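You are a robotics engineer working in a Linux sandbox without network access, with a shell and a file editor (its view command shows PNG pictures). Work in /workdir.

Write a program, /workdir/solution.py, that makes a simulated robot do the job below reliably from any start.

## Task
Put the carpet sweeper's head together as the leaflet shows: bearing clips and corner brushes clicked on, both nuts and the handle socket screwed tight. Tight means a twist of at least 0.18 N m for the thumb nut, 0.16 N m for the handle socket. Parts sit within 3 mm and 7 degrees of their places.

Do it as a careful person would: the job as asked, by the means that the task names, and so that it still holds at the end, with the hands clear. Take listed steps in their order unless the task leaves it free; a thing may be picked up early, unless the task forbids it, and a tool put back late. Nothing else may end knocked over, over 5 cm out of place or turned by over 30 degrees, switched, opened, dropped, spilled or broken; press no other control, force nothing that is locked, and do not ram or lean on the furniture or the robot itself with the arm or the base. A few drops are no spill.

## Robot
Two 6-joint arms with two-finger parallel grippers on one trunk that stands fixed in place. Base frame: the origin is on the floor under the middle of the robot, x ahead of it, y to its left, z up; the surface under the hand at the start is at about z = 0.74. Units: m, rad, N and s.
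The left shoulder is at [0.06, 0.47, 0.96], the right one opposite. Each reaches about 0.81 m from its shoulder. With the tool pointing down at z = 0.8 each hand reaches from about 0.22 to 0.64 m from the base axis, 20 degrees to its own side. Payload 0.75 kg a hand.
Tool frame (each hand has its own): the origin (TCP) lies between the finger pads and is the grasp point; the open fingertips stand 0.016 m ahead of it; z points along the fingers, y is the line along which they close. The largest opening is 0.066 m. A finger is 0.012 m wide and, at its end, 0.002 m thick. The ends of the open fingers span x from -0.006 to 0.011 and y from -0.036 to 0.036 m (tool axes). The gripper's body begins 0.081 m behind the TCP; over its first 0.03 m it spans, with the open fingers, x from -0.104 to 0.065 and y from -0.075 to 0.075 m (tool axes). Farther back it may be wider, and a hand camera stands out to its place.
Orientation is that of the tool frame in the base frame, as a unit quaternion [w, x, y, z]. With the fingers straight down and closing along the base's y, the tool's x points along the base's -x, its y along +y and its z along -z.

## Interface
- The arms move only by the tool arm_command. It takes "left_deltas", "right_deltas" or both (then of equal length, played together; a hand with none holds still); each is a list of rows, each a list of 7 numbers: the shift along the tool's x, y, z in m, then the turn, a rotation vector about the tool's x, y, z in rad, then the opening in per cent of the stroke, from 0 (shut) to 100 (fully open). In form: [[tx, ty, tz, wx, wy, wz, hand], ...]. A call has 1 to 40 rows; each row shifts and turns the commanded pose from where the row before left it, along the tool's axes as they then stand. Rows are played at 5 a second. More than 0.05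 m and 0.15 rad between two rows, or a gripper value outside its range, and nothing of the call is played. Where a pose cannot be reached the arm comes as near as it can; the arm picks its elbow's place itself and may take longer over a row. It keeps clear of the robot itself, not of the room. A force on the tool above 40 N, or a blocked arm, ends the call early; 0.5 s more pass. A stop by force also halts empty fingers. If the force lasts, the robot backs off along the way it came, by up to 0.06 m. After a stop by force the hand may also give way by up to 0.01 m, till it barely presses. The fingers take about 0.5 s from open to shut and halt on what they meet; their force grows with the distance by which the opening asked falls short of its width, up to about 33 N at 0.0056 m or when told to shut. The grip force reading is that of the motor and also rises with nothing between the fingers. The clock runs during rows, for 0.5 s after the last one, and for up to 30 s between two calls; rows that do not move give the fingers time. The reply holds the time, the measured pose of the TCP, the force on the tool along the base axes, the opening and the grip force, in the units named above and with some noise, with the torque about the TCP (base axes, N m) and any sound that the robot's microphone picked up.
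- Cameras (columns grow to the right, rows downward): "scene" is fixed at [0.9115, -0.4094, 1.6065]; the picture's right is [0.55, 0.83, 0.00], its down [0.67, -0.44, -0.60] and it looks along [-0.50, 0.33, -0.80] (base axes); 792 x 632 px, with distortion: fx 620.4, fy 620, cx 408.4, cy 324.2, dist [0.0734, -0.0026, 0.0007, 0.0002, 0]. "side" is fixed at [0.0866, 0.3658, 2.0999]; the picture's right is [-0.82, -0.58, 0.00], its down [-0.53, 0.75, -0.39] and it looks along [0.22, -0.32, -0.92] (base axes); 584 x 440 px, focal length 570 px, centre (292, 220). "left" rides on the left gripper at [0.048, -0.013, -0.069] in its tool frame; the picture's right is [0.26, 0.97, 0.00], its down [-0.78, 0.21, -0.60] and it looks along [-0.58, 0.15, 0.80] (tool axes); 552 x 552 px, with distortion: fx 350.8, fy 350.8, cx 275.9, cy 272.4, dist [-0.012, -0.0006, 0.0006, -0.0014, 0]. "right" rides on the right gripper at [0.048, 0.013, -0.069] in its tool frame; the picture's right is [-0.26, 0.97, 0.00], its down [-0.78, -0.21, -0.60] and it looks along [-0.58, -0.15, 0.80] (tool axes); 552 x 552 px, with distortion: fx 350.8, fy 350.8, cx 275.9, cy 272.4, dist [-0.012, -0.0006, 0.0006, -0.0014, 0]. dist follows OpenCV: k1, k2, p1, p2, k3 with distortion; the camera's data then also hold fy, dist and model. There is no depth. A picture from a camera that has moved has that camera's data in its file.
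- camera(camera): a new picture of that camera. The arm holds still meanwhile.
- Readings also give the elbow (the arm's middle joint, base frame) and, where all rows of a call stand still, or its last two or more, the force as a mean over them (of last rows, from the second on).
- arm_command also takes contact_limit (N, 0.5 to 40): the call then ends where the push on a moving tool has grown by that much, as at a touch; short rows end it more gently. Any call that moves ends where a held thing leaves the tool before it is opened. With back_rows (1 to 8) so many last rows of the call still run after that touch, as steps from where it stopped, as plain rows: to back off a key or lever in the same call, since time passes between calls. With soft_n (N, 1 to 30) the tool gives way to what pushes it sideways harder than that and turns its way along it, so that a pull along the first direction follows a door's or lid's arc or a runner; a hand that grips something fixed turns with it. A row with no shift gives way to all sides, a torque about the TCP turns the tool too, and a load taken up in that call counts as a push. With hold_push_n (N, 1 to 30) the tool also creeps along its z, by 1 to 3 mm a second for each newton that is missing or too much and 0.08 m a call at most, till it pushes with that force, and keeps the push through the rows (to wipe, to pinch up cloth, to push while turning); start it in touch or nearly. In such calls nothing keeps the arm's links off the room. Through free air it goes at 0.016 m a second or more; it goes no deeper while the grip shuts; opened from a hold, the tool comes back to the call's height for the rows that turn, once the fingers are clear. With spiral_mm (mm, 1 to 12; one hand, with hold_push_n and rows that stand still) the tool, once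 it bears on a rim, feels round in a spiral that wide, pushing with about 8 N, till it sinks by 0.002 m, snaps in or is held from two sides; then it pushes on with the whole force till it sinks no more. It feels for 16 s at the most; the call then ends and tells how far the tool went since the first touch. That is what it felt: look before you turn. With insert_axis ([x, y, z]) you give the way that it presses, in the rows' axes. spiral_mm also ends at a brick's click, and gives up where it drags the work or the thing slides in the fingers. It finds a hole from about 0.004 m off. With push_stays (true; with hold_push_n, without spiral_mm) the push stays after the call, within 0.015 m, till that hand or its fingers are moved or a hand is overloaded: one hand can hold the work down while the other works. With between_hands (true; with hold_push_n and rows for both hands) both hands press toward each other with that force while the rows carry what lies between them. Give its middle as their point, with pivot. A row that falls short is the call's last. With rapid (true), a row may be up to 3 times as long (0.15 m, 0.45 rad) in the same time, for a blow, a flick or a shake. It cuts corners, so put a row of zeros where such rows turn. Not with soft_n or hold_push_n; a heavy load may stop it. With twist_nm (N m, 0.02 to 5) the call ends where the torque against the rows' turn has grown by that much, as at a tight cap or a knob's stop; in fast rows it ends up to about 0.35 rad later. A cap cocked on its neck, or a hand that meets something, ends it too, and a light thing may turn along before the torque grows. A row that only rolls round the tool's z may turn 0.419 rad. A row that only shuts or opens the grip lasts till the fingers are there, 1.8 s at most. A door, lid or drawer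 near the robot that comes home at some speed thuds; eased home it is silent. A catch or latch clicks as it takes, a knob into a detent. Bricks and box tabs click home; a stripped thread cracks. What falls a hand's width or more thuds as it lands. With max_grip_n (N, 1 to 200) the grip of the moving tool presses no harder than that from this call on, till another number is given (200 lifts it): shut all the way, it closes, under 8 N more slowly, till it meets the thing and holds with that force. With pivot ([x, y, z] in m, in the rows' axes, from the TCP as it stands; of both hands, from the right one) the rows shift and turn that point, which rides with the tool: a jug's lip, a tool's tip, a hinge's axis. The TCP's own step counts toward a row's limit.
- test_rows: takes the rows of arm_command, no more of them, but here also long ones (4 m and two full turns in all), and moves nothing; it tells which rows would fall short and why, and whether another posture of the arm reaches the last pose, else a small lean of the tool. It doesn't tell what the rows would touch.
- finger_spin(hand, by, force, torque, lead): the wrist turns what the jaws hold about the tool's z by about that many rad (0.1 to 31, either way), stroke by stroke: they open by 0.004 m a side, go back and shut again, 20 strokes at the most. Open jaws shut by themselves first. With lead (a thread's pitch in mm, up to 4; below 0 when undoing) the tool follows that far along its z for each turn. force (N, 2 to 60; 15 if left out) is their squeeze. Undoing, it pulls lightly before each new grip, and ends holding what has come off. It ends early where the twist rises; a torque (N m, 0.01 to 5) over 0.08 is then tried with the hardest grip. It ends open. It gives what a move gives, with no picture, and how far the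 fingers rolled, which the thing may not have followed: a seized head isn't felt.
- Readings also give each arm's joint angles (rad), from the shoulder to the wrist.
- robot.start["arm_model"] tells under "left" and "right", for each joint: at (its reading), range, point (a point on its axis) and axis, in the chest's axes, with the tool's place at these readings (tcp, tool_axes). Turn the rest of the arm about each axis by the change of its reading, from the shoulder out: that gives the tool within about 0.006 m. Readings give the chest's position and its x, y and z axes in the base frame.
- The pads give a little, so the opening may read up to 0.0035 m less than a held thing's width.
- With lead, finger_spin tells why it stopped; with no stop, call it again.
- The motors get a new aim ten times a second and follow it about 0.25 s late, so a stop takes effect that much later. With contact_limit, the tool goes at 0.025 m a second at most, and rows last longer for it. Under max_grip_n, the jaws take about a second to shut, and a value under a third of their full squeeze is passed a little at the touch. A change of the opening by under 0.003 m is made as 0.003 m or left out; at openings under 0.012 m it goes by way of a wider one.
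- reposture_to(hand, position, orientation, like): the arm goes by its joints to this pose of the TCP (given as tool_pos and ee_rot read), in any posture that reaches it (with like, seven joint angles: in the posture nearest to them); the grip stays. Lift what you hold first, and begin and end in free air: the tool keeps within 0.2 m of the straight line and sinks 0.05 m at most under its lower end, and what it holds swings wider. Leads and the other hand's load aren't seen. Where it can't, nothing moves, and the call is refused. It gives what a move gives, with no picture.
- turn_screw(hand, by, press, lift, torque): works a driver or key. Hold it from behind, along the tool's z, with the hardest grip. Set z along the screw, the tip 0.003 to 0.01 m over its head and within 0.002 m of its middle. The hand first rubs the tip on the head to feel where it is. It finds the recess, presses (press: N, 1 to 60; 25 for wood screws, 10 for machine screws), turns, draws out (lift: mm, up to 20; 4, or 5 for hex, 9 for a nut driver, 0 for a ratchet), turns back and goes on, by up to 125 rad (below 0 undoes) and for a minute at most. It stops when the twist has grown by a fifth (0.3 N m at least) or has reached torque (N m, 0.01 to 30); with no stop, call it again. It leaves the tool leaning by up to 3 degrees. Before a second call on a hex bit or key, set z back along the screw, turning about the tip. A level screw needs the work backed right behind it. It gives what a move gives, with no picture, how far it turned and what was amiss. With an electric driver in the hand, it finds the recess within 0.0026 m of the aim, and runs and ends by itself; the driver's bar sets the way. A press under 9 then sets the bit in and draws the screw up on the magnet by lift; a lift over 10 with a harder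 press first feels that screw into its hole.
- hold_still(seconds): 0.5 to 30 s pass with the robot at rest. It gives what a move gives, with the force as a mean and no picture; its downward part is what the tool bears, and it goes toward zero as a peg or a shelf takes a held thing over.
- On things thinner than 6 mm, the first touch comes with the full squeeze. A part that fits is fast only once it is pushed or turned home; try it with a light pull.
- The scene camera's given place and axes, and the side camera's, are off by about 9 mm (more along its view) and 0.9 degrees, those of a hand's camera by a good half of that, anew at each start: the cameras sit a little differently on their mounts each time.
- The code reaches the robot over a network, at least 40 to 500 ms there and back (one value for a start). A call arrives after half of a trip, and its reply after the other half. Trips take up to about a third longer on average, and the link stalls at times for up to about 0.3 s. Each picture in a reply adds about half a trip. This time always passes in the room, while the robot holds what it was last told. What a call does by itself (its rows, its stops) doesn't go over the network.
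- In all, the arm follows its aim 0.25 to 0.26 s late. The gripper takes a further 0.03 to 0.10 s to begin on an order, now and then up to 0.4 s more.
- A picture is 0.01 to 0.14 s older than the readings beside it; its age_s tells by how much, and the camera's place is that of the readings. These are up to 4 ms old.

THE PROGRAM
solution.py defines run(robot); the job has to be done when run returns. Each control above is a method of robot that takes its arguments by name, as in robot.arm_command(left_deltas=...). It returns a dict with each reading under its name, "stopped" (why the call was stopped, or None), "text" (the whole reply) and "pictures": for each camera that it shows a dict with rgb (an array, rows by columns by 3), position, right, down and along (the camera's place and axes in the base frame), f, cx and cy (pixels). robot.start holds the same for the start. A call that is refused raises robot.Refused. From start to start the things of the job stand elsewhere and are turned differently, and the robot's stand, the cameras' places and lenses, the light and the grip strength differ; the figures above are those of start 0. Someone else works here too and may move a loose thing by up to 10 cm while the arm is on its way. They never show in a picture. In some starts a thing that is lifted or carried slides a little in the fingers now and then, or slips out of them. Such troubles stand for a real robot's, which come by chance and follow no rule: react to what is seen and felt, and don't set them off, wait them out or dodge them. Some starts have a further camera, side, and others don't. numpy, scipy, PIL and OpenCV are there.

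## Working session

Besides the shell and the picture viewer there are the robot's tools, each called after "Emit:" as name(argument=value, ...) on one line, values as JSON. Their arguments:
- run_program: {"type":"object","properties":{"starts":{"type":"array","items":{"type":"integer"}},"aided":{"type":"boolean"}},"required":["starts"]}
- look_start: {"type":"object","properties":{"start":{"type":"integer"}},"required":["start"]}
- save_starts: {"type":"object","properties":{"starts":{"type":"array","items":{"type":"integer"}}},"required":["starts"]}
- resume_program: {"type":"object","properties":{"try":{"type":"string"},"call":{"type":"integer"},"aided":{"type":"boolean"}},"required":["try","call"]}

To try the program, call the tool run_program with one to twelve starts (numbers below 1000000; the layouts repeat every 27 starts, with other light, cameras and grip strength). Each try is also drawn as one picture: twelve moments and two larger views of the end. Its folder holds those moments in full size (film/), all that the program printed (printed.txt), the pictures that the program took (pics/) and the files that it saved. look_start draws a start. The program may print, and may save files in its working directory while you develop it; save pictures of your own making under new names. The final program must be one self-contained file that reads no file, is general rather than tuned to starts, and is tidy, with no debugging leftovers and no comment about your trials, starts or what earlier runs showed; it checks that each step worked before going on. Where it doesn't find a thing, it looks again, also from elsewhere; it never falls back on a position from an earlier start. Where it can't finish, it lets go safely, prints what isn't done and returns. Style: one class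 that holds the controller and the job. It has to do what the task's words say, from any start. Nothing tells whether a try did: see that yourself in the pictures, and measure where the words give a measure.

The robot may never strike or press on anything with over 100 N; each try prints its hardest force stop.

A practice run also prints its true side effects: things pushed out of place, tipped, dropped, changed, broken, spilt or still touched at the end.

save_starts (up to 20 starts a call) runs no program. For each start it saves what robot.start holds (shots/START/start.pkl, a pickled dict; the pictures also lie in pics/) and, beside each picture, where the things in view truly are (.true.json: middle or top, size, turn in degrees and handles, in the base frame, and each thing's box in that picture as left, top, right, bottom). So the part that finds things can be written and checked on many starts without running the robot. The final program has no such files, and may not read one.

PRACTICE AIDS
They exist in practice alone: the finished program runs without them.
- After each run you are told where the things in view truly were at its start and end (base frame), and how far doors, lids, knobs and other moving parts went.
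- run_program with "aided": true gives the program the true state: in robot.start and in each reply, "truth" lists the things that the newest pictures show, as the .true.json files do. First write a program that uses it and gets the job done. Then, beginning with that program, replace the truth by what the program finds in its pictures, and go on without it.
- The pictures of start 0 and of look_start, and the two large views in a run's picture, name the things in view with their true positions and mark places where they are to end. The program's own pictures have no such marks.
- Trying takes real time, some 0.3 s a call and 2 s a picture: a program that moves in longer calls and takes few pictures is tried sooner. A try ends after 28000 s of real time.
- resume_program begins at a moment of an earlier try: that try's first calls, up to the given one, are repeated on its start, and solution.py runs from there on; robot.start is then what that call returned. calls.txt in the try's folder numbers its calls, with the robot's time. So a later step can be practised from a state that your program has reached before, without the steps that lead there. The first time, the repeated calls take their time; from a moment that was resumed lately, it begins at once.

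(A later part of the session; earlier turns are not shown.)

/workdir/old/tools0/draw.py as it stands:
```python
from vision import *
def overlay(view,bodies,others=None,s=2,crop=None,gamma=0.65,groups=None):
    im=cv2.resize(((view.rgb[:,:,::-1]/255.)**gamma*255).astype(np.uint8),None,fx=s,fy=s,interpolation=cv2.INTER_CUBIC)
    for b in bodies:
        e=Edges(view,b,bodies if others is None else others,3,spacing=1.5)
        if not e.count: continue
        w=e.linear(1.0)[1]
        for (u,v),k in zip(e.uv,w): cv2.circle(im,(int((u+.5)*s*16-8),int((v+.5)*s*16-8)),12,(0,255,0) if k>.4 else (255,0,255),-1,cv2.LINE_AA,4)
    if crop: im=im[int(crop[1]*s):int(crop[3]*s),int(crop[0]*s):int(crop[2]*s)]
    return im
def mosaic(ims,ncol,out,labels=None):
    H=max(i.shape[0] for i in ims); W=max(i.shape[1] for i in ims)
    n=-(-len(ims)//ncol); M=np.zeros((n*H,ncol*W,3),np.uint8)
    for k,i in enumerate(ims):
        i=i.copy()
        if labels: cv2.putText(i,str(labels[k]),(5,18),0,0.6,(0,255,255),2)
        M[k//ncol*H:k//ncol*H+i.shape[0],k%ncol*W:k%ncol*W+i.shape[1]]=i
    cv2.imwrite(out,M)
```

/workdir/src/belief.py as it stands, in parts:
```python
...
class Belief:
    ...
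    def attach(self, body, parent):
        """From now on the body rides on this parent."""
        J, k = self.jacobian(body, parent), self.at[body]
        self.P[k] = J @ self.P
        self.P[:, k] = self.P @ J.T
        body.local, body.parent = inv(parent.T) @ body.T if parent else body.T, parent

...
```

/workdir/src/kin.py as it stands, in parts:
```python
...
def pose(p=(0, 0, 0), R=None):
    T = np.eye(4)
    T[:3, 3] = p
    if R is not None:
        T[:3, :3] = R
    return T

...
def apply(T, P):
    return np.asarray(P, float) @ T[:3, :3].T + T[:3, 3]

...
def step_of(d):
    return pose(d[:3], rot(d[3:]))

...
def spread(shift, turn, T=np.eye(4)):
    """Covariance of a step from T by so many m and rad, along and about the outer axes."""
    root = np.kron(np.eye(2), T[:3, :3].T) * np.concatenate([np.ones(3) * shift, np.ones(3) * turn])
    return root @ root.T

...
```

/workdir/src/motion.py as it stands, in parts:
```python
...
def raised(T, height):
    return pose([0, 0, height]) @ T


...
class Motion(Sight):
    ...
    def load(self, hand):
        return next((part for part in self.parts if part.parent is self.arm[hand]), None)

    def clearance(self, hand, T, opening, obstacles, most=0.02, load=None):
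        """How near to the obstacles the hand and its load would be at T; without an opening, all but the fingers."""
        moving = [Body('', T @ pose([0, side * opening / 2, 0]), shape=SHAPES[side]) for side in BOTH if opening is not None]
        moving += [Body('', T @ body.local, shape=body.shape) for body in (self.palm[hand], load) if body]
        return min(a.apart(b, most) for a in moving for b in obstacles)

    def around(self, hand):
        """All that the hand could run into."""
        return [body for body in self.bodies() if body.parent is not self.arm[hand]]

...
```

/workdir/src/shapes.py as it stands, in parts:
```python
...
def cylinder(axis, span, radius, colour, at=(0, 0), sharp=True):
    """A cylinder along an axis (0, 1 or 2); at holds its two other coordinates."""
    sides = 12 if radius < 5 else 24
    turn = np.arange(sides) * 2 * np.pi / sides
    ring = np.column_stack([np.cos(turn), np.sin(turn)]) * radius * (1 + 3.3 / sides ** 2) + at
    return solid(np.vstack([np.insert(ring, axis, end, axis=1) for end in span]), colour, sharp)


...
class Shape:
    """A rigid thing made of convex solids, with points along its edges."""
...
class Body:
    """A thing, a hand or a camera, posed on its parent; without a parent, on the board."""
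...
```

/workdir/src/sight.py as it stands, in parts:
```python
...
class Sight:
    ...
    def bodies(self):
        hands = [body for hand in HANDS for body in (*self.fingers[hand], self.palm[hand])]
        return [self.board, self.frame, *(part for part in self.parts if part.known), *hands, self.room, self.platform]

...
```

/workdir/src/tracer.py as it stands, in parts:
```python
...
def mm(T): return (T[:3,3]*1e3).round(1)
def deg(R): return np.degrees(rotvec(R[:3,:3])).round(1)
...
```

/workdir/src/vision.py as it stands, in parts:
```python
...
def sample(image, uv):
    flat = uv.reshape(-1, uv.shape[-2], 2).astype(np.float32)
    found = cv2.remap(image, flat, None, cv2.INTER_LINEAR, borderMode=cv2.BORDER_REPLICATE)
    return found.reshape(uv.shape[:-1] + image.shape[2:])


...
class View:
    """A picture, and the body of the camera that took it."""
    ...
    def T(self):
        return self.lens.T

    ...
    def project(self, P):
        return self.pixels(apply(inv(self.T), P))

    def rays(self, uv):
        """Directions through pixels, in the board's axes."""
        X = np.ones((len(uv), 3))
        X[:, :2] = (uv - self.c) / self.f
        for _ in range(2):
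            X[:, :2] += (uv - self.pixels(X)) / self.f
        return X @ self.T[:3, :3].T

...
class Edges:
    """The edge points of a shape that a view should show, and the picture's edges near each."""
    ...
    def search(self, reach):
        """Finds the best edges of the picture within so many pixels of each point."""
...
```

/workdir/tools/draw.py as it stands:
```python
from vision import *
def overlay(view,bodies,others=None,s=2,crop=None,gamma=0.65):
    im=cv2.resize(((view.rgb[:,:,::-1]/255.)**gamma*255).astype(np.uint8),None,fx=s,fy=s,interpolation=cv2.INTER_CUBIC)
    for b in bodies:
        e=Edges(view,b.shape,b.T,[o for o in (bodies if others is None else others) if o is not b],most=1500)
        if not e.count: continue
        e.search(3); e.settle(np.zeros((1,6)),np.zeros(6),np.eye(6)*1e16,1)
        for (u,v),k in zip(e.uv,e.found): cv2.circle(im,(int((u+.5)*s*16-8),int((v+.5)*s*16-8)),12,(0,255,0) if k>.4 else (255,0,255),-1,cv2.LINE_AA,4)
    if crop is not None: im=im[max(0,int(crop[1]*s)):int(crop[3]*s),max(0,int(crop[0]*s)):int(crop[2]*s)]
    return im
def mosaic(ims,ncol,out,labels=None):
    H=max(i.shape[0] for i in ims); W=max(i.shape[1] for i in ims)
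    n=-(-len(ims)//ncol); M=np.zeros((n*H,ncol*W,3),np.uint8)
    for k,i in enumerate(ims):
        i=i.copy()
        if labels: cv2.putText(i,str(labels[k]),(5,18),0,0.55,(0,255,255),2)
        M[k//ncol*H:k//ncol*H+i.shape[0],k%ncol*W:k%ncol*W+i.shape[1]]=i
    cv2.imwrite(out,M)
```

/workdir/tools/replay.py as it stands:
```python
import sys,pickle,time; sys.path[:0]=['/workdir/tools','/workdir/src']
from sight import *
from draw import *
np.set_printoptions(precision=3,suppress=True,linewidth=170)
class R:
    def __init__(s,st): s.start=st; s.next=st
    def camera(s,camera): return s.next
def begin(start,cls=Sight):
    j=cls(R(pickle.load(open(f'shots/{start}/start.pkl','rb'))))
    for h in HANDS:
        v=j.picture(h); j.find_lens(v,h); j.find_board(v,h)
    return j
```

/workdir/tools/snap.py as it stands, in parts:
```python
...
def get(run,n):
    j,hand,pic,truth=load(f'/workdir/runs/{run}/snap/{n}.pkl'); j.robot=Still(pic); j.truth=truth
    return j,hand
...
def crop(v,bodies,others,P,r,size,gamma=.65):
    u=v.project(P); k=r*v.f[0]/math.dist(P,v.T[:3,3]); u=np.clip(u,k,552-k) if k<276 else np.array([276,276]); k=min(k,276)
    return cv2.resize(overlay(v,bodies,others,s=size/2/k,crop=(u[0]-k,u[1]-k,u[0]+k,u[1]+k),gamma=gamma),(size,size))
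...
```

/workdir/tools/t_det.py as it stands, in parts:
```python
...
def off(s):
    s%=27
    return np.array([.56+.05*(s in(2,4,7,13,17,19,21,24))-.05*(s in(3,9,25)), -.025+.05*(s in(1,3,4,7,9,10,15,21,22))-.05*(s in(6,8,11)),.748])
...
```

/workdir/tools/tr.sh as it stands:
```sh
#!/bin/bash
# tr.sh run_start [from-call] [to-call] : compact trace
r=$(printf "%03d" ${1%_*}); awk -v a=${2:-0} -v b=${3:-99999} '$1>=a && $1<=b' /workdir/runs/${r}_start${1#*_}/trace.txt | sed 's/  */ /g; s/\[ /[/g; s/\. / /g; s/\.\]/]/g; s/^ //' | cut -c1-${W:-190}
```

```bash
cd /workdir; cat tools/snap.py; OMP_NUM_THREADS=1 python tools/snap.py -n 2 -s 700 17_0:25,27,40,45; W=170 tools/tr.sh 17_0 160 | tail -60
```

```text
"""snap.py [-c kind] [-n cols] [-s size] run:call ... : replays see() on snapshots and draws the belief."""
import sys; sys.path[:0]=['/workdir/src','/workdir/tools']
from tracer import *
from draw import *
class Still:
    def __init__(s,r): s.r=r
    def camera(s,camera): return s.r
def get(run,n):
    j,hand,pic,truth=load(f'/workdir/runs/{run}/snap/{n}.pkl'); j.robot=Still(pic); j.truth=truth
    return j,hand
def name(a):
    run,n=a.split(':'); r,s=run.split('_'); return f'{int(r):03d}_start{s}',n
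def crop(v,bodies,others,P,r,size,gamma=.65):
    u=v.project(P); k=r*v.f[0]/math.dist(P,v.T[:3,3]); u=np.clip(u,k,552-k) if k<276 else np.array([276,276]); k=min(k,276)
    return cv2.resize(overlay(v,bodies,others,s=size/2/k,crop=(u[0]-k,u[1]-k,u[0]+k,u[1]+k),gamma=gamma),(size,size))
if __name__=='__main__':
    import argparse; ap=argparse.ArgumentParser(); ap.add_argument('-c'); ap.add_argument('-n',type=int,default=3); ap.add_argument('-s',type=int,default=440); ap.add_argument('-z',type=float,default=1.5); ap.add_argument('-r',action='store_true'); ap.add_argument('-g',type=float,default=.65); ap.add_argument('a',nargs='+'); A=ap.parse_args()
    ims=[];lab=[]
    for a in A.a:
        run,ns=name(a)
        for n in ns.split(','):
            j,h=get(run,n); v=j.see(h); B=[b for b in j.bodies() if b.kind not in('room','platform','palm')]; D=[] if A.r else B
            if A.c:
                p=j.load(h) or j.focus if A.c=='focus' else min((p for p in j.parts if p.kind==A.c and p.known),key=lambda p:np.abs(v.project(p.T[:3,3])-276).max())
                ims.append(crop(v,D,j.bodies(),p.T[:3,3],p.shape.radius*A.z,A.s,A.g))
            else: ims.append(overlay(v,D,j.bodies(),s=A.s/552,gamma=A.g))
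            lab.append(f'{run[8:]}:{n}')
    mosaic(ims,min(A.n,len(ims)),'/workdir/v/a.png',lab)
161 370 see r b0.70 f0.00 
161 370 stock cpu 0.4 wheel[-30 -394 25]:1.22
161 370 examine wheel [-30 -394 25]
163 373 see r b0.71 f0.00 
166 384 see r b0.68 f0.64 socket:0.31
168 388 see r b0.72 f0.00 
168 388 stock cpu 0.7 wheel[-31 -394 25]:1.40
168 388 adopt wheel [-30 -394 25] 0.0007
168 388 == step 1 call 168
168 388 tidy
168 388 plan pan@[-208 340 23]t0 l>[-170 262 23] lean 0 0 goal tilt 0 cpu 0.2
168 388 pick pan@[-208 340 23]t0 l>[-170 262 23]
170 391 see l b0.54 f0.00 pan s0.05 [-208.1 340.5 23 ] t0
170 391 TROUBLE the pan is not where it was
170 391 Traceback (most recent call last): | b,i+1,G['n']),f'snap/step{i+1}.pkl'); say('== step',i+1,'call',G['n']) | File "/workdir/src/work.py", line 160, in tidy | sel
```

View /workdir/v/a.png

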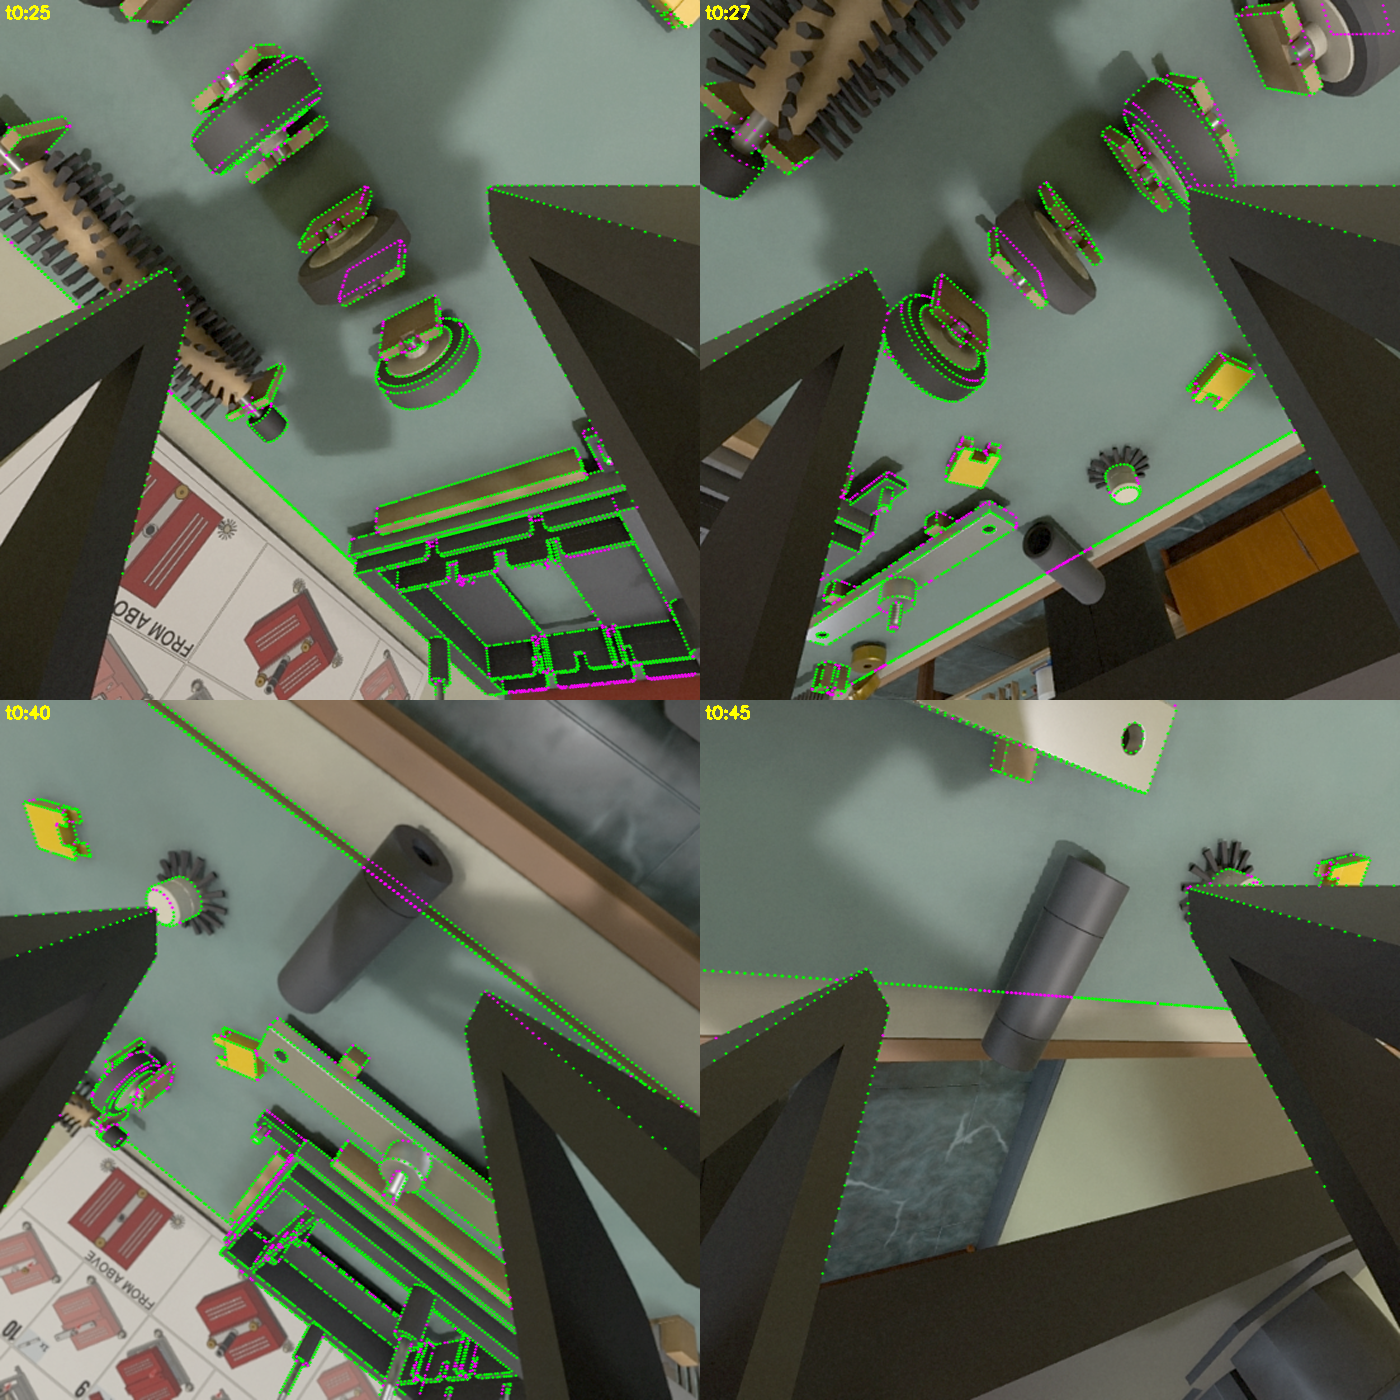

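```bash
cd /workdir; cat tools/draw.py; cat > /tmp/sock.py <<'E'
import sys; sys.path[:0]=['/workdir/src','/workdir/tools']
from snap import *
import glob
def views(run,ns):
    out=[]
    for n in ns:
        j,h=get(run,n); v=j.see(h); out.append((j,v,n))
    return out
V=views('017_start0',[27,40,43,45,54,57,93,97,101,103,105,109])
j=get('017_start0',50)[0]; p=[p for p in j.parts if p.kind=='socket'][0]; print(mm(p.T),deg(p.T))
ims=[];lab=[]
for jj,v,n in V:
    B=[Body('socket',p.T,shape=p.shape)]
    ims.append(crop(v,B,[],p.T[:3,3],0.05,350)); lab.append(str(n))
mosaic(ims,4,'/workdir/v/a.png',lab)
E
OMP_NUM_THREADS=1 python /tmp/sock.py
```

```text
from vision import *
def overlay(view,bodies,others=None,s=2,crop=None,gamma=0.65):
    im=cv2.resize(((view.rgb[:,:,::-1]/255.)**gamma*255).astype(np.uint8),None,fx=s,fy=s,interpolation=cv2.INTER_CUBIC)
    for b in bodies:
        e=Edges(view,b.shape,b.T,[o for o in (bodies if others is None else others) if o is not b],most=1500)
        if not e.count: continue
        e.search(3); e.settle(np.zeros((1,6)),np.zeros(6),np.eye(6)*1e16,1)
        for (u,v),k in zip(e.uv,e.found): cv2.circle(im,(int((u+.5)*s*16-8),int((v+.5)*s*16-8)),12,(0,255,0) if k>.4 else (255,0,255),-1,cv2.LINE_AA,4)
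    if crop is not None: im=im[max(0,int(crop[1]*s)):int(crop[3]*s),max(0,int(crop[0]*s)):int(crop[2]*s)]
    return im
def mosaic(ims,ncol,out,labels=None):
    H=max(i.shape[0] for i in ims); W=max(i.shape[1] for i in ims)
    n=-(-len(ims)//ncol); M=np.zeros((n*H,ncol*W,3),np.uint8)
    for k,i in enumerate(ims):
        i=i.copy()
        if labels: cv2.putText(i,str(labels[k]),(5,18),0,0.55,(0,255,255),2)
        M[k//ncol*H:k//ncol*H+i.shape[0],k%ncol*W:k%ncol*W+i.shape[1]]=i
    cv2.imwrite(out,M)
[-219.1 -143.6   11.1] [73.9 61.6 61.6]
```

View /workdir/v/a.png

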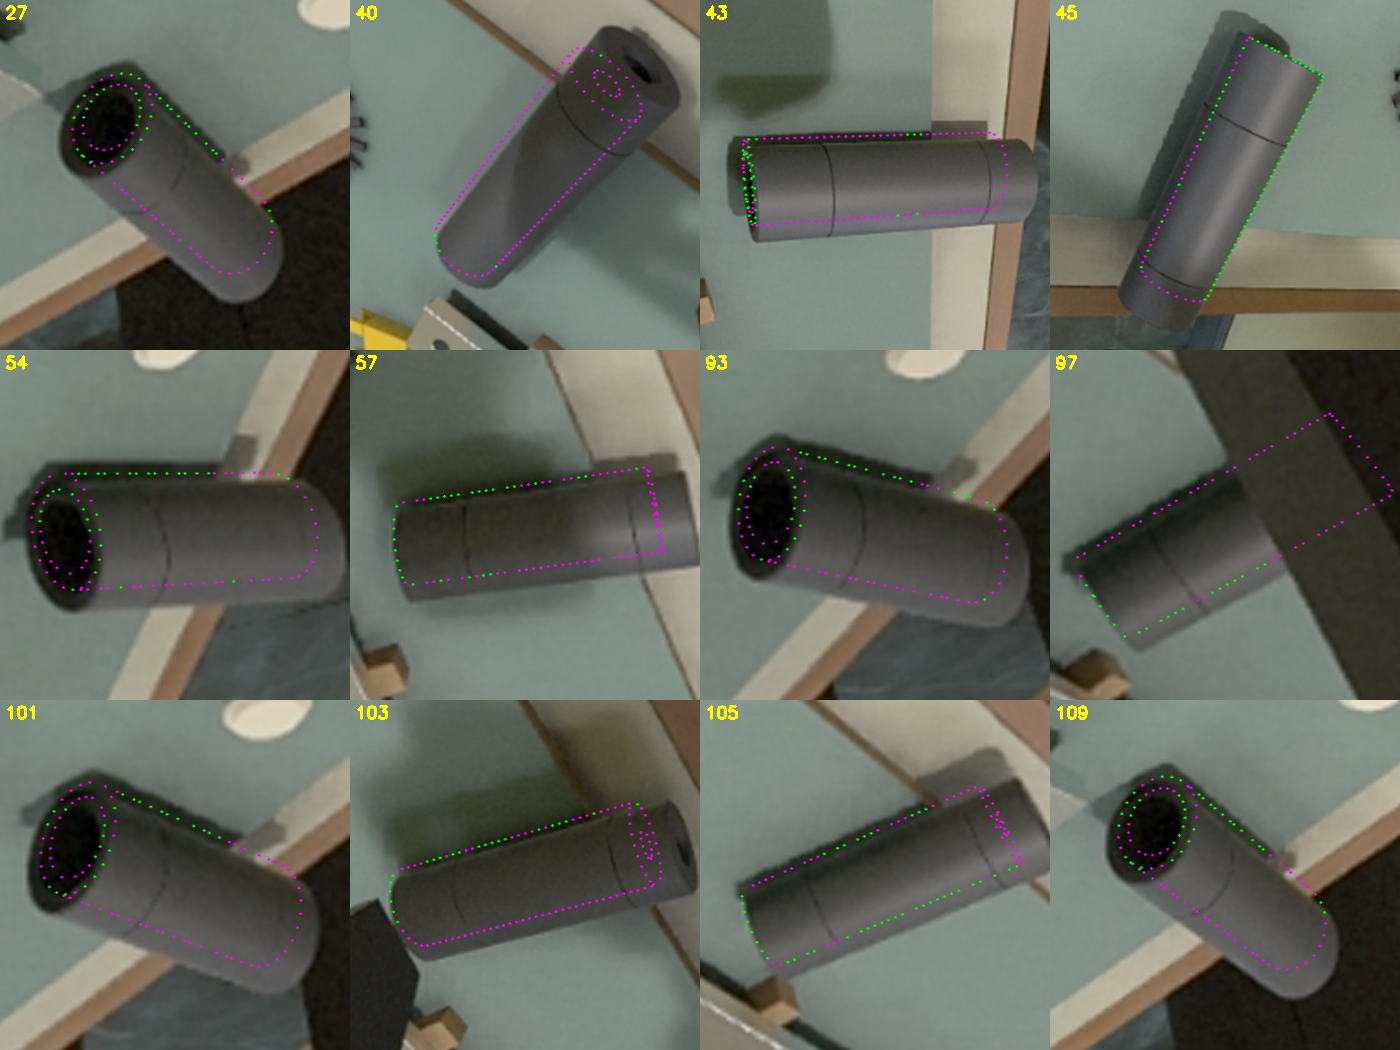

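```bash
cd /workdir; cat > /tmp/sock2.py <<'E'
import sys; sys.path[:0]=['/workdir/src','/workdir/tools']
from snap import *
V=[]
for n in [27,40,43,45,54,57,93,101,103,105,109]:
    j,h=get('017_start0',n); 
    for p in j.parts:
        if p.kind=='socket': p.known=False
    v=j.see(h); V.append((j,v,n))
j=get('017_start0',50)[0]; p=[p for p in j.parts if p.kind=='socket'][0]
def fit(sh,T):
    for reach in (8,5,3,2,2):
        H=np.eye(6)*1e3; g=np.zeros(6); S=[]
        for jj,v,n in V:
            e=Edges(v,sh,T,jj.bodies(),most=600)
            if e.count<12: continue
            e.search(reach); sig=max(reach/2.5,.8)
            w=e.strength*np.exp(-.5*(e.offset/sig)**2); tot=w.sum(1); sc=1/(tot+.12)
            H+=(e.slope.T*(tot*sc))@e.slope; g+=((w*e.offset).sum(1)*sc)@e.slope; S.append((tot*sc).mean())
        T=T@step_of(np.linalg.solve(H,g))
    return T,np.mean(S)
T0=p.T@pose([0,0,-0.004]); T0[2,3]=0.012; T0[1,3]+=0.0015
for r in (11.5,12,12.5,13):
  for L in (38,39,40,41):
    sh=Shape([cylinder(2,(-L,L),r,DARK)])
    T,s=fit(sh,T0); T,s=fit(sh,T); print(r,L,mm(T),T[2,2].round(3),'%.3f'%s)
E
OMP_NUM_THREADS=1 python /tmp/sock2.py
```

```text
11.5 38 [-221.5 -140.2   13.7] -0.019 0.532
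11.5 39 [-223.1 -139.7   13.6] -0.016 0.561
11.5 40 [-223.3 -139.7   13.3] -0.002 0.627
11.5 41 [-222.7 -139.9   13.5] 0.006 0.589
12 38 [-221.5 -140.1   12.9] -0.01 0.599
12 39 [-223.3 -139.7   12.8] -0.01 0.643
12 40 [-223.3 -139.7   12.7] -0.002 0.705
12 41 [-223.5 -139.7   12.6] 0.002 0.642
12.5 38 [-221.8 -140.1   12.4] -0.015 0.624
12.5 39 [-223.2 -139.7   12.3] -0.012 0.690
12.5 40 [-223.2 -139.7   12.2] -0.003 0.711
12.5 41 [-223.4 -139.7   12.2] 0.002 0.636
13 38 [-222.2 -140.1   12.2] -0.025 0.585
13 39 [-223.1 -139.8   11.9] -0.015 0.637
13 40 [-223.3 -139.6   11.7] -0.003 0.635
13 41 [-223.5 -139.5   11.6] 0.002 0.558
```

```bash
cd /workdir; cat >> /tmp/sock2.py <<'E'
sh=Shape([cylinder(2,(-40,40),12.2,DARK)]); T,s=fit(sh,T0); T,s=fit(sh,T); print(mm(T),s)
# radial / axial brightness profiles
for jj,v,n in V:
    eye=apply(inv(T),v.T[:3,3]); g=v.hue[...,2]
    end=np.sign(eye[2]) if abs(eye[2])>0.06 else 0
    a=np.linspace(0,2*np.pi,40)
    if end:
        rr=np.arange(0,12.5,.5)
        P=np.stack([rr[:,None]*np.cos(a),rr[:,None]*np.sin(a),end*40+0*rr[:,None]*a],-1)/1e3
        print(n,'end',end,np.exp(sample(g,v.project(apply(T,P))).mean(1)).round().astype(int))
    a=math.atan2(eye[1],eye[0])+np.linspace(-.7,.7,20); zz=np.arange(-38,38.1,.25)
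    P=np.stack([12.2*np.cos(a)+0*zz[:,None],12.2*np.sin(a)+0*zz[:,None],zz[:,None]+0*a],-1)/1e3
    pr=sample(g,v.project(apply(T,P))).mean(1); d=pr-cv2.medianBlur(pr[:,None].astype(np.float32),5).ravel()*0-cv2.GaussianBlur(pr[:,None],(0,0),6).ravel()
    k=[i for i in range(1,len(d)-1) if d[i]<d[i-1] and d[i]<=d[i+1] and d[i]<-.02]
    print('   seams',[(zz[i],round(float(d[i]),2)) for i in k])
E
sed -i 's/^for r in (11.5.*/for r in ():/' /tmp/sock2.py; OMP_NUM_THREADS=1 python /tmp/sock2.py | sed 's/np.float64//g'
```

```text
[-223.2 -139.7   12.5] 0.7164763869877134
27 end 1.0 [10 10 10  9  9  9  9 10 10 10 10 10 10 10 10 10 11 13 14 16 17 19 21 25 31]
   seams [((19.75), -0.02)]
40 end -1.0 [17 17 18 18 19 19 19 19 19 19 21 23 25 27 27 27 27 27 27 28 28 29 32 37 43]
   seams [((-24.25), -0.16)]
   seams [((-24.5), -0.12), ((20.25), -0.2)]
   seams [((-24.5), -0.16), ((20.25), -0.24)]
54 end 1.0 [ 9  9  9  9  9  9  9  9  9  9  9  9  9  9 10 10 11 13 14 16 17 19 21 24 29]
   seams [((19.75), -0.04)]
   seams [((-24.25), -0.08), ((20.25), -0.06)]
93 end 1.0 [ 9  9  9  9  9  9  9  9  9  9  9  9 10 10 10 11 11 12 14 15 17 20 23 27 33]
   seams [((19.75), -0.05)]
101 end 1.0 [10 10 10 10  9  9  9  9  9  9  9  9  9  9  9 10 11 12 14 16 17 19 22 26 32]
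   seams [((20.0), -0.03)]
103 end -1.0 [17 17 17 17 18 18 19 20 21 22 24 25 26 27 28 29 29 30 31 32 33 35 37 40 43]
   seams [((-24.0), -0.12), ((20.75), -0.04)]
105 end -1.0 [66 65 66 66 66 67 67 68 68 69 69 70 71 72 73 73 74 74 75 76 77 78 79 80 83]
   seams [((-24.25), -0.06), ((20.75), -0.05)]
109 end 1.0 [ 8  8  8  9  9  9  9  9  9  9  9  9  9  9 10 10 11 12 14 16 18 19 22 26 33]
   seams [((19.75), -0.04)]
```

```bash
cd /workdir; W=170 tools/tr.sh 17_5 | tail -22; W=170 tools/tr.sh 17_7 | tail -12
```

```text
62 148 stock cpu 0.3
64 152 see l b0.67 f0.74 
64 152 stock cpu 0.6 pan[-208 341 22]:1.64
64 152 examine pan [-208 341 22]
66 156 see l b0.68 f0.73 
66 156 adopt pan [-208 340 22] 
66 156 == step 1 call 66
66 156 tidy
66 156 plan hood@[27 346 24]t0 l>[-26 278 24] lean 0 0 goal tilt 0 cpu 0.5
66 156 pick hood@[27 346 24]t0 l>[-26 278 24]
68 163 see l b0.00 f0.00 hood s0.79 [27.2 346.2 24.5] t0
69 166 shift l miss [0.8 0.2 1.3] F [2 -0 3] w49.9
70 166 see l b0.00 f0.00 hood s0.76 [27.2 346.2 24.5] t0
71 167 shift l miss [-1.3 0.4 -0.4] F [-8 3 4] w49.9
72 167 see l b0.00 f0.00 hood s0.71 [27.2 346.2 24.5] t0
73 169 shift l miss [-0 0.3 -0.5] F [-9 2 2] w49.9
74 169 see l b0.00 f0.00 hood s0.72 [27.2 346.2 24.5] t0
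75 170 grip l 0.0 -> 33.4
76 173 shift l miss [0.6 -0.4 -1.9] F [-1 0 -7] w33.4
76 173 put hood@[28 346 73]t0 l>[-26 278 24]
76 173 TROUBLE no free way for the left arm
76 173 Traceback (most recent call last): | b,i+1,G['n']),f'snap/step{i+1}.pkl'); say('== step',i+1,'call',G['n']) | File "/workdir/src/work.py", line 161, in tidy | self
117 256 shift l miss [0.1 -0.1 0.3] F [2 -3 3] w10.8
118 256 see l b0.65 f0.71 pan s0.55 [-194.1 5.7 28.4] t1 in hand [7.1 0 23.4]
119 258 shift l miss [-0.1 0.5 0.2] F [1 -3 3] w10.8
119 258 release pan@[-194 6 23]t0 l>[-194 6 23]
120 260 grip l 21.6 -> 21.9
121 262 shift l miss [0.5 -0.4 2.8] F [0 -1 -5] w21.9
122 262 see l b0.69 f0.66 pan s0.58 [-194 6.5 22.6] t1
122 262 plan socket@[-98 -427 11]t90 r>[-146 -210 35] lean 30 60 goal tilt 0 cpu 2.0
122 262 pick socket@[-98 -427 11]t90 r>[-146 -210 35]
124 267 see r b0.79 f0.00 socket s0.10 [-97.7 -426.6 11.1] t90
124 267 TROUBLE the socket is not where it was
124 267 Traceback (most recent call last): | b,i+1,G['n']),f'snap/step{i+1}.pkl'); say('== step',i+1,'call',G['n']) | File "/workdir/src/work.py", line 160, in tidy | sel
```

```bash
cd /workdir; cat tools/sim.py /tmp/f.py; cat tools/t_plan.py | head -40
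```

```text
"""A kinematic stand-in for the robot, to catch plain bugs."""
import sys,pickle; sys.path[:0]=['/workdir/src','/workdir']
from motion import *
class Fake:
    class Refused(Exception): pass
    def __init__(s,n):
        s.start=pickle.load(open(f'/workdir/shots/{n}/start.pkl','rb')); s.r={k:v for k,v in s.start.items() if k!='pictures'}; s.T={h:pose(s.r[h+'_tool_pos'],quat_matrix(s.r[h+'_ee_rot'])) for h in HANDS}; s.first=set()
    def out(s):
        for h,T in s.T.items():
            q=ik(h,T); M=fk(h,q-lag(h,q,0)); s.r[h+'_tool_pos']=M[:3,3]; s.r[h+'_ee_rot']=np.roll(Rotation.from_matrix(M[:3,:3]).as_quat(),1)
        return dict(s.r)
    def reposture_to(s,hand,position,orientation): s.T[hand]=pose(position,quat_matrix(orientation)); return s.out()
    def arm_command(s,**kw):
        for h in HANDS:
            for r in kw.get(h+'_deltas',[]):
                assert np.linalg.norm(r[:3])<=.05 and np.linalg.norm(r[3:6])<=.15
                s.T[h]=s.T[h]@step_of(np.array(r[:6])); s.r[h+'_width']=r[6]*.00066; s.r['time']+=.2
        return s.out()
    def camera(s,camera):
        p=dict(s.start['pictures'][camera])
        if camera in s.first:
            M=pose(s.r[camera+'_tool_pos'],quat_matrix(s.r[camera+'_ee_rot']))@LENS[camera]; p.update(position=M[:3,3],right=M[:3,0],down=M[:3,1],along=M[:3,2],rgb=p['rgb']*0+90)
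        s.first.add(camera); import json
        return {'pictures':{camera:p},'truth':json.load(open('/workdir/shots/0/pics/000_scene.true.json'))['things']}
if __name__=='__main__':
    import solution,time,os; os.chdir('/tmp'); t=time.time(); f=Fake(0); Sight.find_board_=Sight.find_board
    solution.run(f); print(f.r['time'],time.time()-t)
import sys; sys.path[:0]=['/workdir/tools','/workdir/src']
from sim import Fake
from tracer import *
f=Fake(0); Job.lost=lambda s:[p for p in s.parts if not p.known] if G['n']<12 else []
session(f,until=1)
import sys; sys.path[:0]=['/workdir/src','/workdir/tools']
from tracer import *
from replay import R
from t_det import truth,off,NAME
s=int(sys.argv[1]); j=Job(R(pickle.load(open(f'shots/{s}/start.pkl','rb'))))
for h in HANDS: v=j.picture(h); j.find_lens(v,h); j.find_board(v,h)
j.home=j.base.T; tr=truth(s)
for p in j.parts:
    t=next((t for t in tr if t['name']==NAME[p.kind]),None)
    if t:
        tr.remove(t); R_=rz(np.radians(t['yaw']+{'pan':90,'comb':90,'hood':90}.get(p.kind,0)))@(rx(np.radians(t['tilt'])) if p.kind in('clip','nut','brush') else np.eye(3))
        p.local=pose(np.array(t['centre'])-off(s),R_); p.known=True
        if t['tilt'] in(0,90) and not KINDS[p.kind].cradles: p.local=p.shape.resting(R_,p.local[:3,3]*[1,1,0])
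    elif p.kind=='socket': p.local=p.shape.resting(rz(1)@rx(np.pi/2),[-.22,-.1,0]); p.known=True
W=j.workplace(); print(mm(inv(W)))
for h in HANDS: print(h,*map(brief,j.handles(h,W)))
for p in j.parts:
    if p.kind=='nut' and p.known:
        t=time.time(); m=j.plan(p,KINDS[p.kind].seats[0],W); print('tidy',brief(p),brief(m),tilt(p.T@m.grip),tilt(m.goal@m.grip),round(time.time()-t,1)); p.local=m.goal
j.base.local=W; j.room.local=level(W@inv(j.home))
for name,k in KINDS.items():
    for S,p in zip(k.seats,[p for p in j.parts if p.kind==name and p.known]):
        for i in range(4):
            t=time.time()
            try: m=j.plan(p,S)
            except Trouble as e: print(e,brief(p),round(time.time()-t,1)); p.local=S; break
            print(brief(p),brief(m),'lean',tilt(p.T@m.grip),tilt(m.goal@m.grip),round(time.time()-t,1)); p.local=m.goal
            if m.seats: break
if len(sys.argv)>2:
    p=j.parts[3]; 
    for t in KINDS['wheel'].turns:
        T=KINDS['wheel'].seats[0]@t@KINDS['wheel'].grips[3]; print(j.strain('right',T[None],W),[(b.kind,round(1e3*j.clearance('right',T,.0206,[b]),1)) for b in j.fixed() if j.clearance('right',T,.0206,[b])<.01])
```

```bash
cd /workdir; cat > /tmp/r5.py <<'E'
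import sys; sys.path[:0]=['/workdir/src','/workdir/tools']
from snap import *
j,h=get('017_start5',74); j.see(h); p=j.focus; a=j.arm[h]
print(mm(p.T),deg(p.T),mm(a.T),deg(a.T),a.q)
j.belief.attach(p,a); j.opening[h]=0
for b in j.around(h): 
    c=j.clearance(h,raised(a.T,.048),.033,[b],load=p)
    if c<.02: print(b.kind,c)
ims=[overlay(j.see(h),[j.board,p],j.bodies(),s=1.2)]; mosaic(ims,1,'/workdir/v/a.png')
for b in j.around(h): 
    for dx,dy in ((-.053,-.068),):
      c=j.clearance(h,pose([dx,dy,.03])@a.T,.033,[b],load=p)
      if c<.02: print('goal',b.kind,c)
print([ (b.kind,mm(b.T)) for b in j.parts if b.known and b.T[1,3]>.1])
E
OMP_NUM_THREADS=1 python /tmp/r5.py
```

```text
[ 27.2 346.2  24.5] [-0.  -0.1 96.1] [ 26.9 349.6  54.1] [-133.7  120.5    0.2] [-0.2  0.9  1.  -0.   1.2 -1.9]
room 0.004744410514831543
goal board 0.011883119121193886
goal comb 0.014846116304397583
[('pan', array([-250.5,  174.4,   19.9])), ('pan', array([-207.9,  340.6,   22.8])), ('comb', array([-205. ,  160. ,   22.6])), ('comb', array([-145.1,  160.3,   22.7])), ('hood', array([ 27.2, 346.2,  24.5]))]
```

View /workdir/v/a.png

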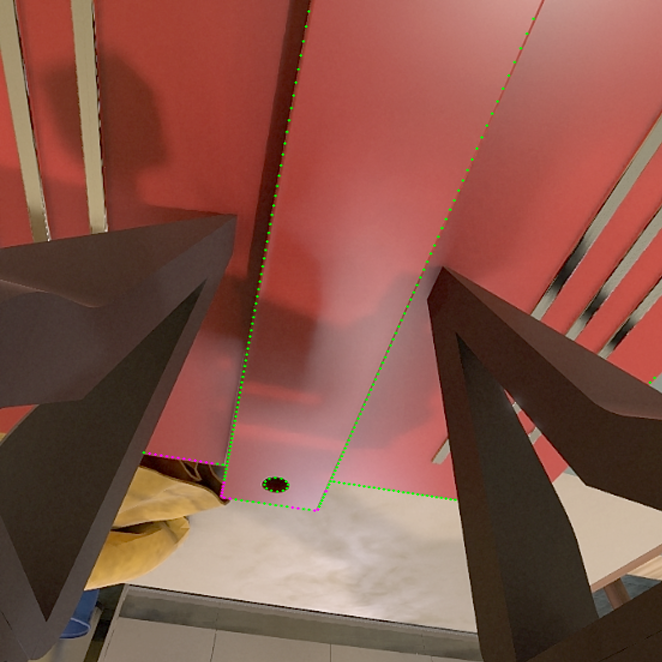

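```bash
cd /workdir; python - <<'E'
import json,glob,numpy as np
for s in range(0,27,2):
    t=json.load(open(f'shots/{s}/pics/000_scene.true.json'))['things']
    r=[x for x in t if 'roller' in x['name']][0]['centre']; o=np.array(r)-[.06,-.31,.025]
    print(s,[(x['name'][:14],((np.array(x['centre'])-o)*1e3).round().astype(int).tolist(),(np.array(x['size'])*1e3).round().astype(int).tolist(),x['yaw'],x.get('tilt')) for x in t if any(k in x['name'] for k in('leaf','instr','sheet','card','glove'))])
print(sorted({x['name'] for x in t}))
E
ls shots/5/pics
```

```text
0 []
2 []
4 []
6 []
8 []
10 []
12 []
14 []
16 []
18 []
20 []
22 []
24 []
26 []
['bearing clip', 'brush comb', 'brush roller', 'corner brush', 'fluff pan', 'handle yoke', 'sweeper hood', 'sweeper wheel', 'thumb nut']
000_left.json
000_left.png
000_left.true.json
000_right.json
000_right.png
000_right.true.json
000_scene.json
000_scene.png
000_scene.true.json
000_side.json
000_side.png
000_side.true.json
```

View /workdir/shots/5/pics/000_scene.png

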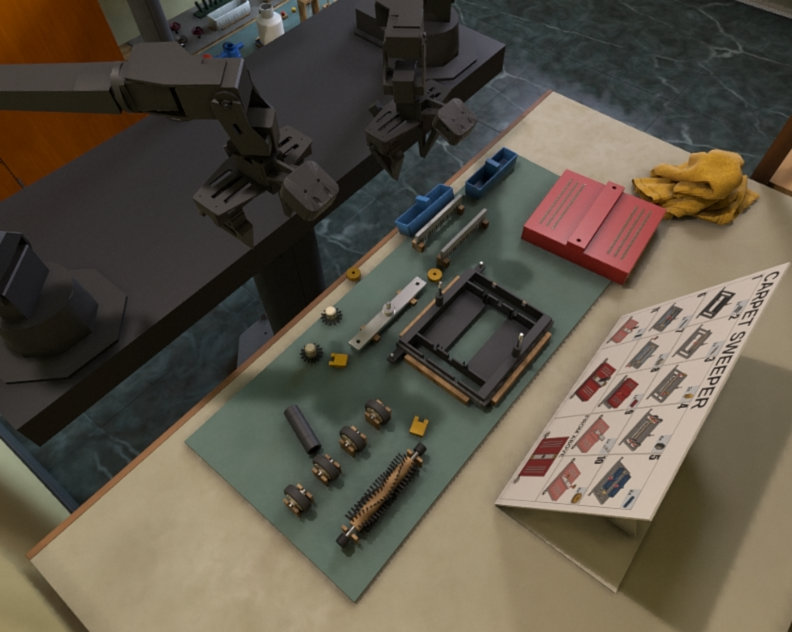

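```bash
cd /workdir; cat > /tmp/lf.py <<'E'
import sys; sys.path[:0]=['/workdir/src','/workdir/tools']
from tracer import *
from t_det import off
st=pickle.load(open('shots/5/start.pkl','rb')); pic=st['pictures']['scene']; v=View(pic,None); v.lens=Body('l',pose(-off(5))@v.told)
e=v.T[:3,3]
def at(uv,z): r=v.rays(np.array([uv],float))[0]; return e+r*(z-e[2])/r[2]
for uv in ((497,505),(619,590),(358,601),(186,441),(612,333)): print(uv,(at(uv,-.008)*1e3).round())
for z in (.12,.15,.18,.21,.24): print(z,(at((652,519),z)*1e3).round(),(at((789,263),z)*1e3).round())
for z in (0,.03,.06): print('glove',(at((633,183),z)*1e3).round(),(at((665,215),z)*1e3).round(),(at((750,222),z)*1e3).round())
E
OMP_NUM_THREADS=1 python /tmp/lf.py
```

```text
(497, 505) [ 172. -188.   -8.]
(619, 590) [ 361. -175.   -8.]
(358, 601) [ 101. -413.   -8.]
(186, 441) [-259. -416.   -8.]
(612, 333) [152. 190.  -8.]
0.12 [ 336. -122.  120.] [311. 388. 120.]
0.15 [ 333. -136.  150.] [308. 353. 150.]
0.18 [ 329. -151.  180.] [306. 318. 180.]
0.21 [ 326. -165.  210.] [303. 283. 210.]
0.24 [ 322. -180.  240.] [301. 248. 240.]
glove [ -1. 543.   0.] [ 92. 500.   0.] [226. 584.   0.]
glove [  8. 507.  30.] [ 97. 466.  30.] [226. 547.  30.]
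glove [ 17. 472.  60.] [103. 432.  60.] [227. 510.  60.]
```

```bash
cd /workdir; cat > /tmp/lf.py <<'E'
import sys; sys.path[:0]=['/workdir/src','/workdir/tools']
from tracer import *
from draw import *
from t_det import off
ims=[]
for s in (0,2,3,6,7,9,11,14,16,20,23,26):
    st=pickle.load(open(f'shots/{s}/start.pkl','rb')); pic=st['pictures']['scene']; v=View(pic,None); v.lens=Body('l',pose(-off(s))@v.told)
    b=Body('board',np.eye(4),shape=SHAPES['board']); f=Body('f',np.eye(4),shape=SHAPES['frame'])
    for d in (0.02,0.004):
        step,_,sup=v.fit(b,[f],spread(d,d)); v.lens.local=inv(step_of(step))@v.lens.local
    im=v.rgb[:,:,::-1].copy()
    for P in ([(150,-260,-8),(150,260,-8),(300,260,270),(300,-260,270)],[(-240,-440,0),(120,-440,0),(120,440,0),(-240,440,0)],[(-100,500,-8),(200,500,-8)]):
        cv2.polylines(im,[v.project(np.array(P)/1e3).astype(np.int32)],True,(0,255,255),2)
    ims.append(cv2.resize(im,None,fx=.47,fy=.47,interpolation=cv2.INTER_AREA))
mosaic(ims,4,'v/a.png')
E
OMP_NUM_THREADS=1 python /tmp/lf.py
```

```text
(no output)
```

View /workdir/v/a.png

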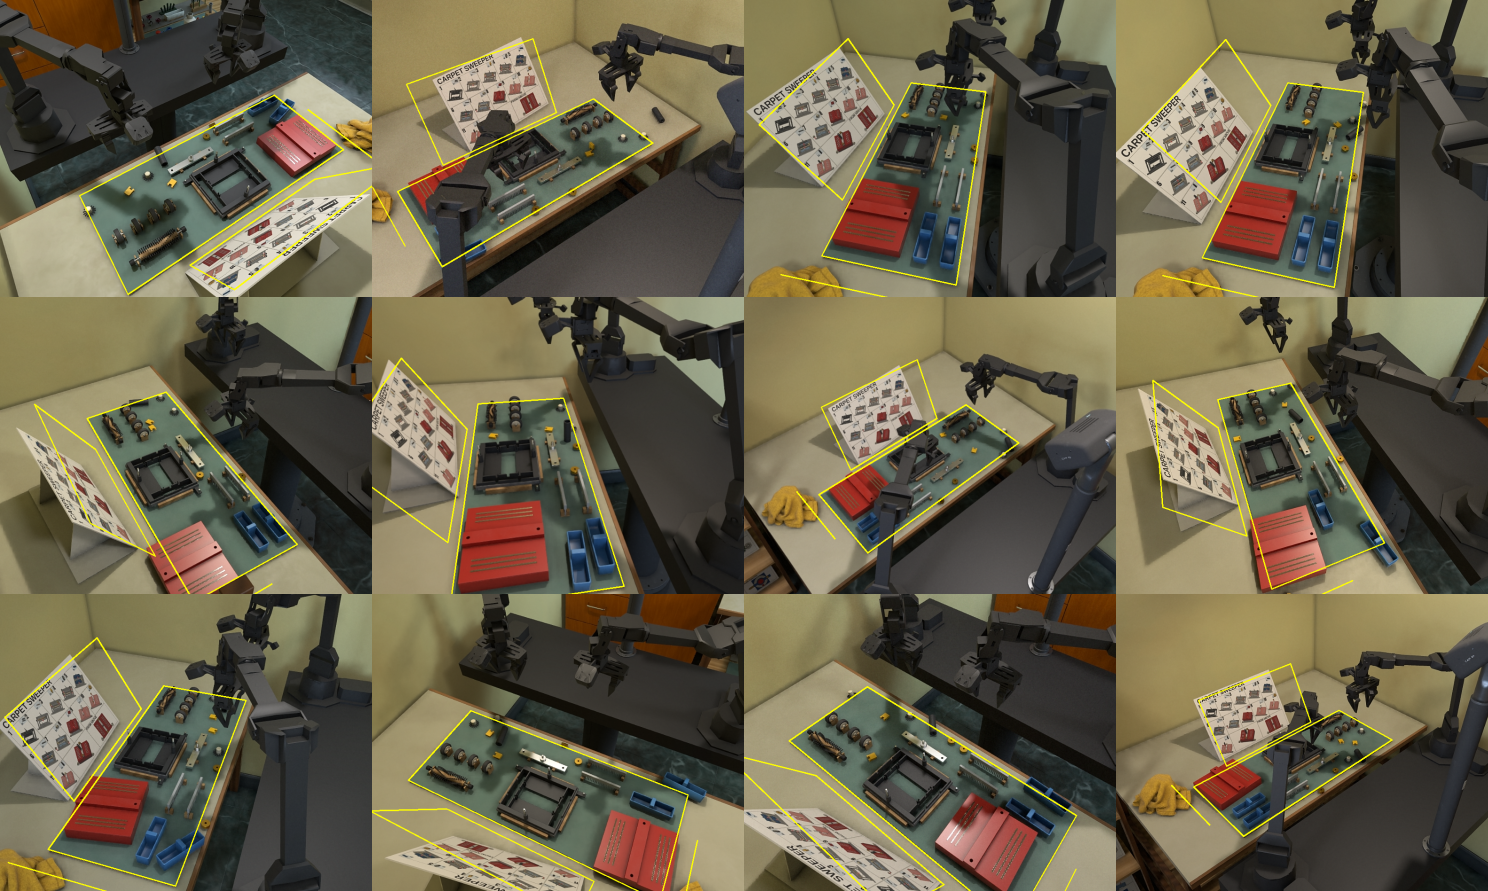

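```bash
cd /workdir; W=100 tools/tr.sh 17_7 | grep "see.*pan s" | head -20; OMP_NUM_THREADS=1 python tools/snap.py -c focus -z 1.0 -n 2 -s 700 17_7:109,113,116,122
```

```text
108 243 see l b0.79 f0.00 pan s0.55 [-208.5 339.7 22.9] t1
110 245 see l b0.80 f0.00 pan s0.51 [-208.3 339.7 23 ] t1
112 247 see l b0.79 f0.00 pan s0.54 [-208.1 339.6 23 ] t0
116 254 see l b0.60 f0.67 pan s0.57 [-195.5 6.1 54.4] t1 in hand [7.1 0 23.5]
118 256 see l b0.65 f0.71 pan s0.55 [-194.1 5.7 28.4] t1 in hand [7.1 0 23.4]
122 262 see l b0.69 f0.66 pan s0.58 [-194 6.5 22.6] t1Traceback (most recent call last):
  File "/workdir/tools/snap.py", line 22, in <module>
    j,h=get(run,n); v=j.see(h); B=[b for b in j.bodies() if b.kind not in('room','platform','palm')]; D=[] if A.r else B
        ~~~^^^^^^^
  File "/workdir/tools/snap.py", line 9, in get
    j,hand,pic,truth=load(f'/workdir/runs/{run}/snap/{n}.pkl'); j.robot=Still(pic); j.truth=truth
                     ~~~~^^^^^^^^^^^^^^^^^^^^^^^^^^^^^^^^^^^^^
  File "/workdir/src/tracer.py", line 13, in load
    def load(f): return U(open(f,'rb')).load()
                          ~~~~^^^^^^^^
FileNotFoundError: [Errno 2] No such file or directory: '/workdir/runs/017_start7/snap/109.pkl'
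```

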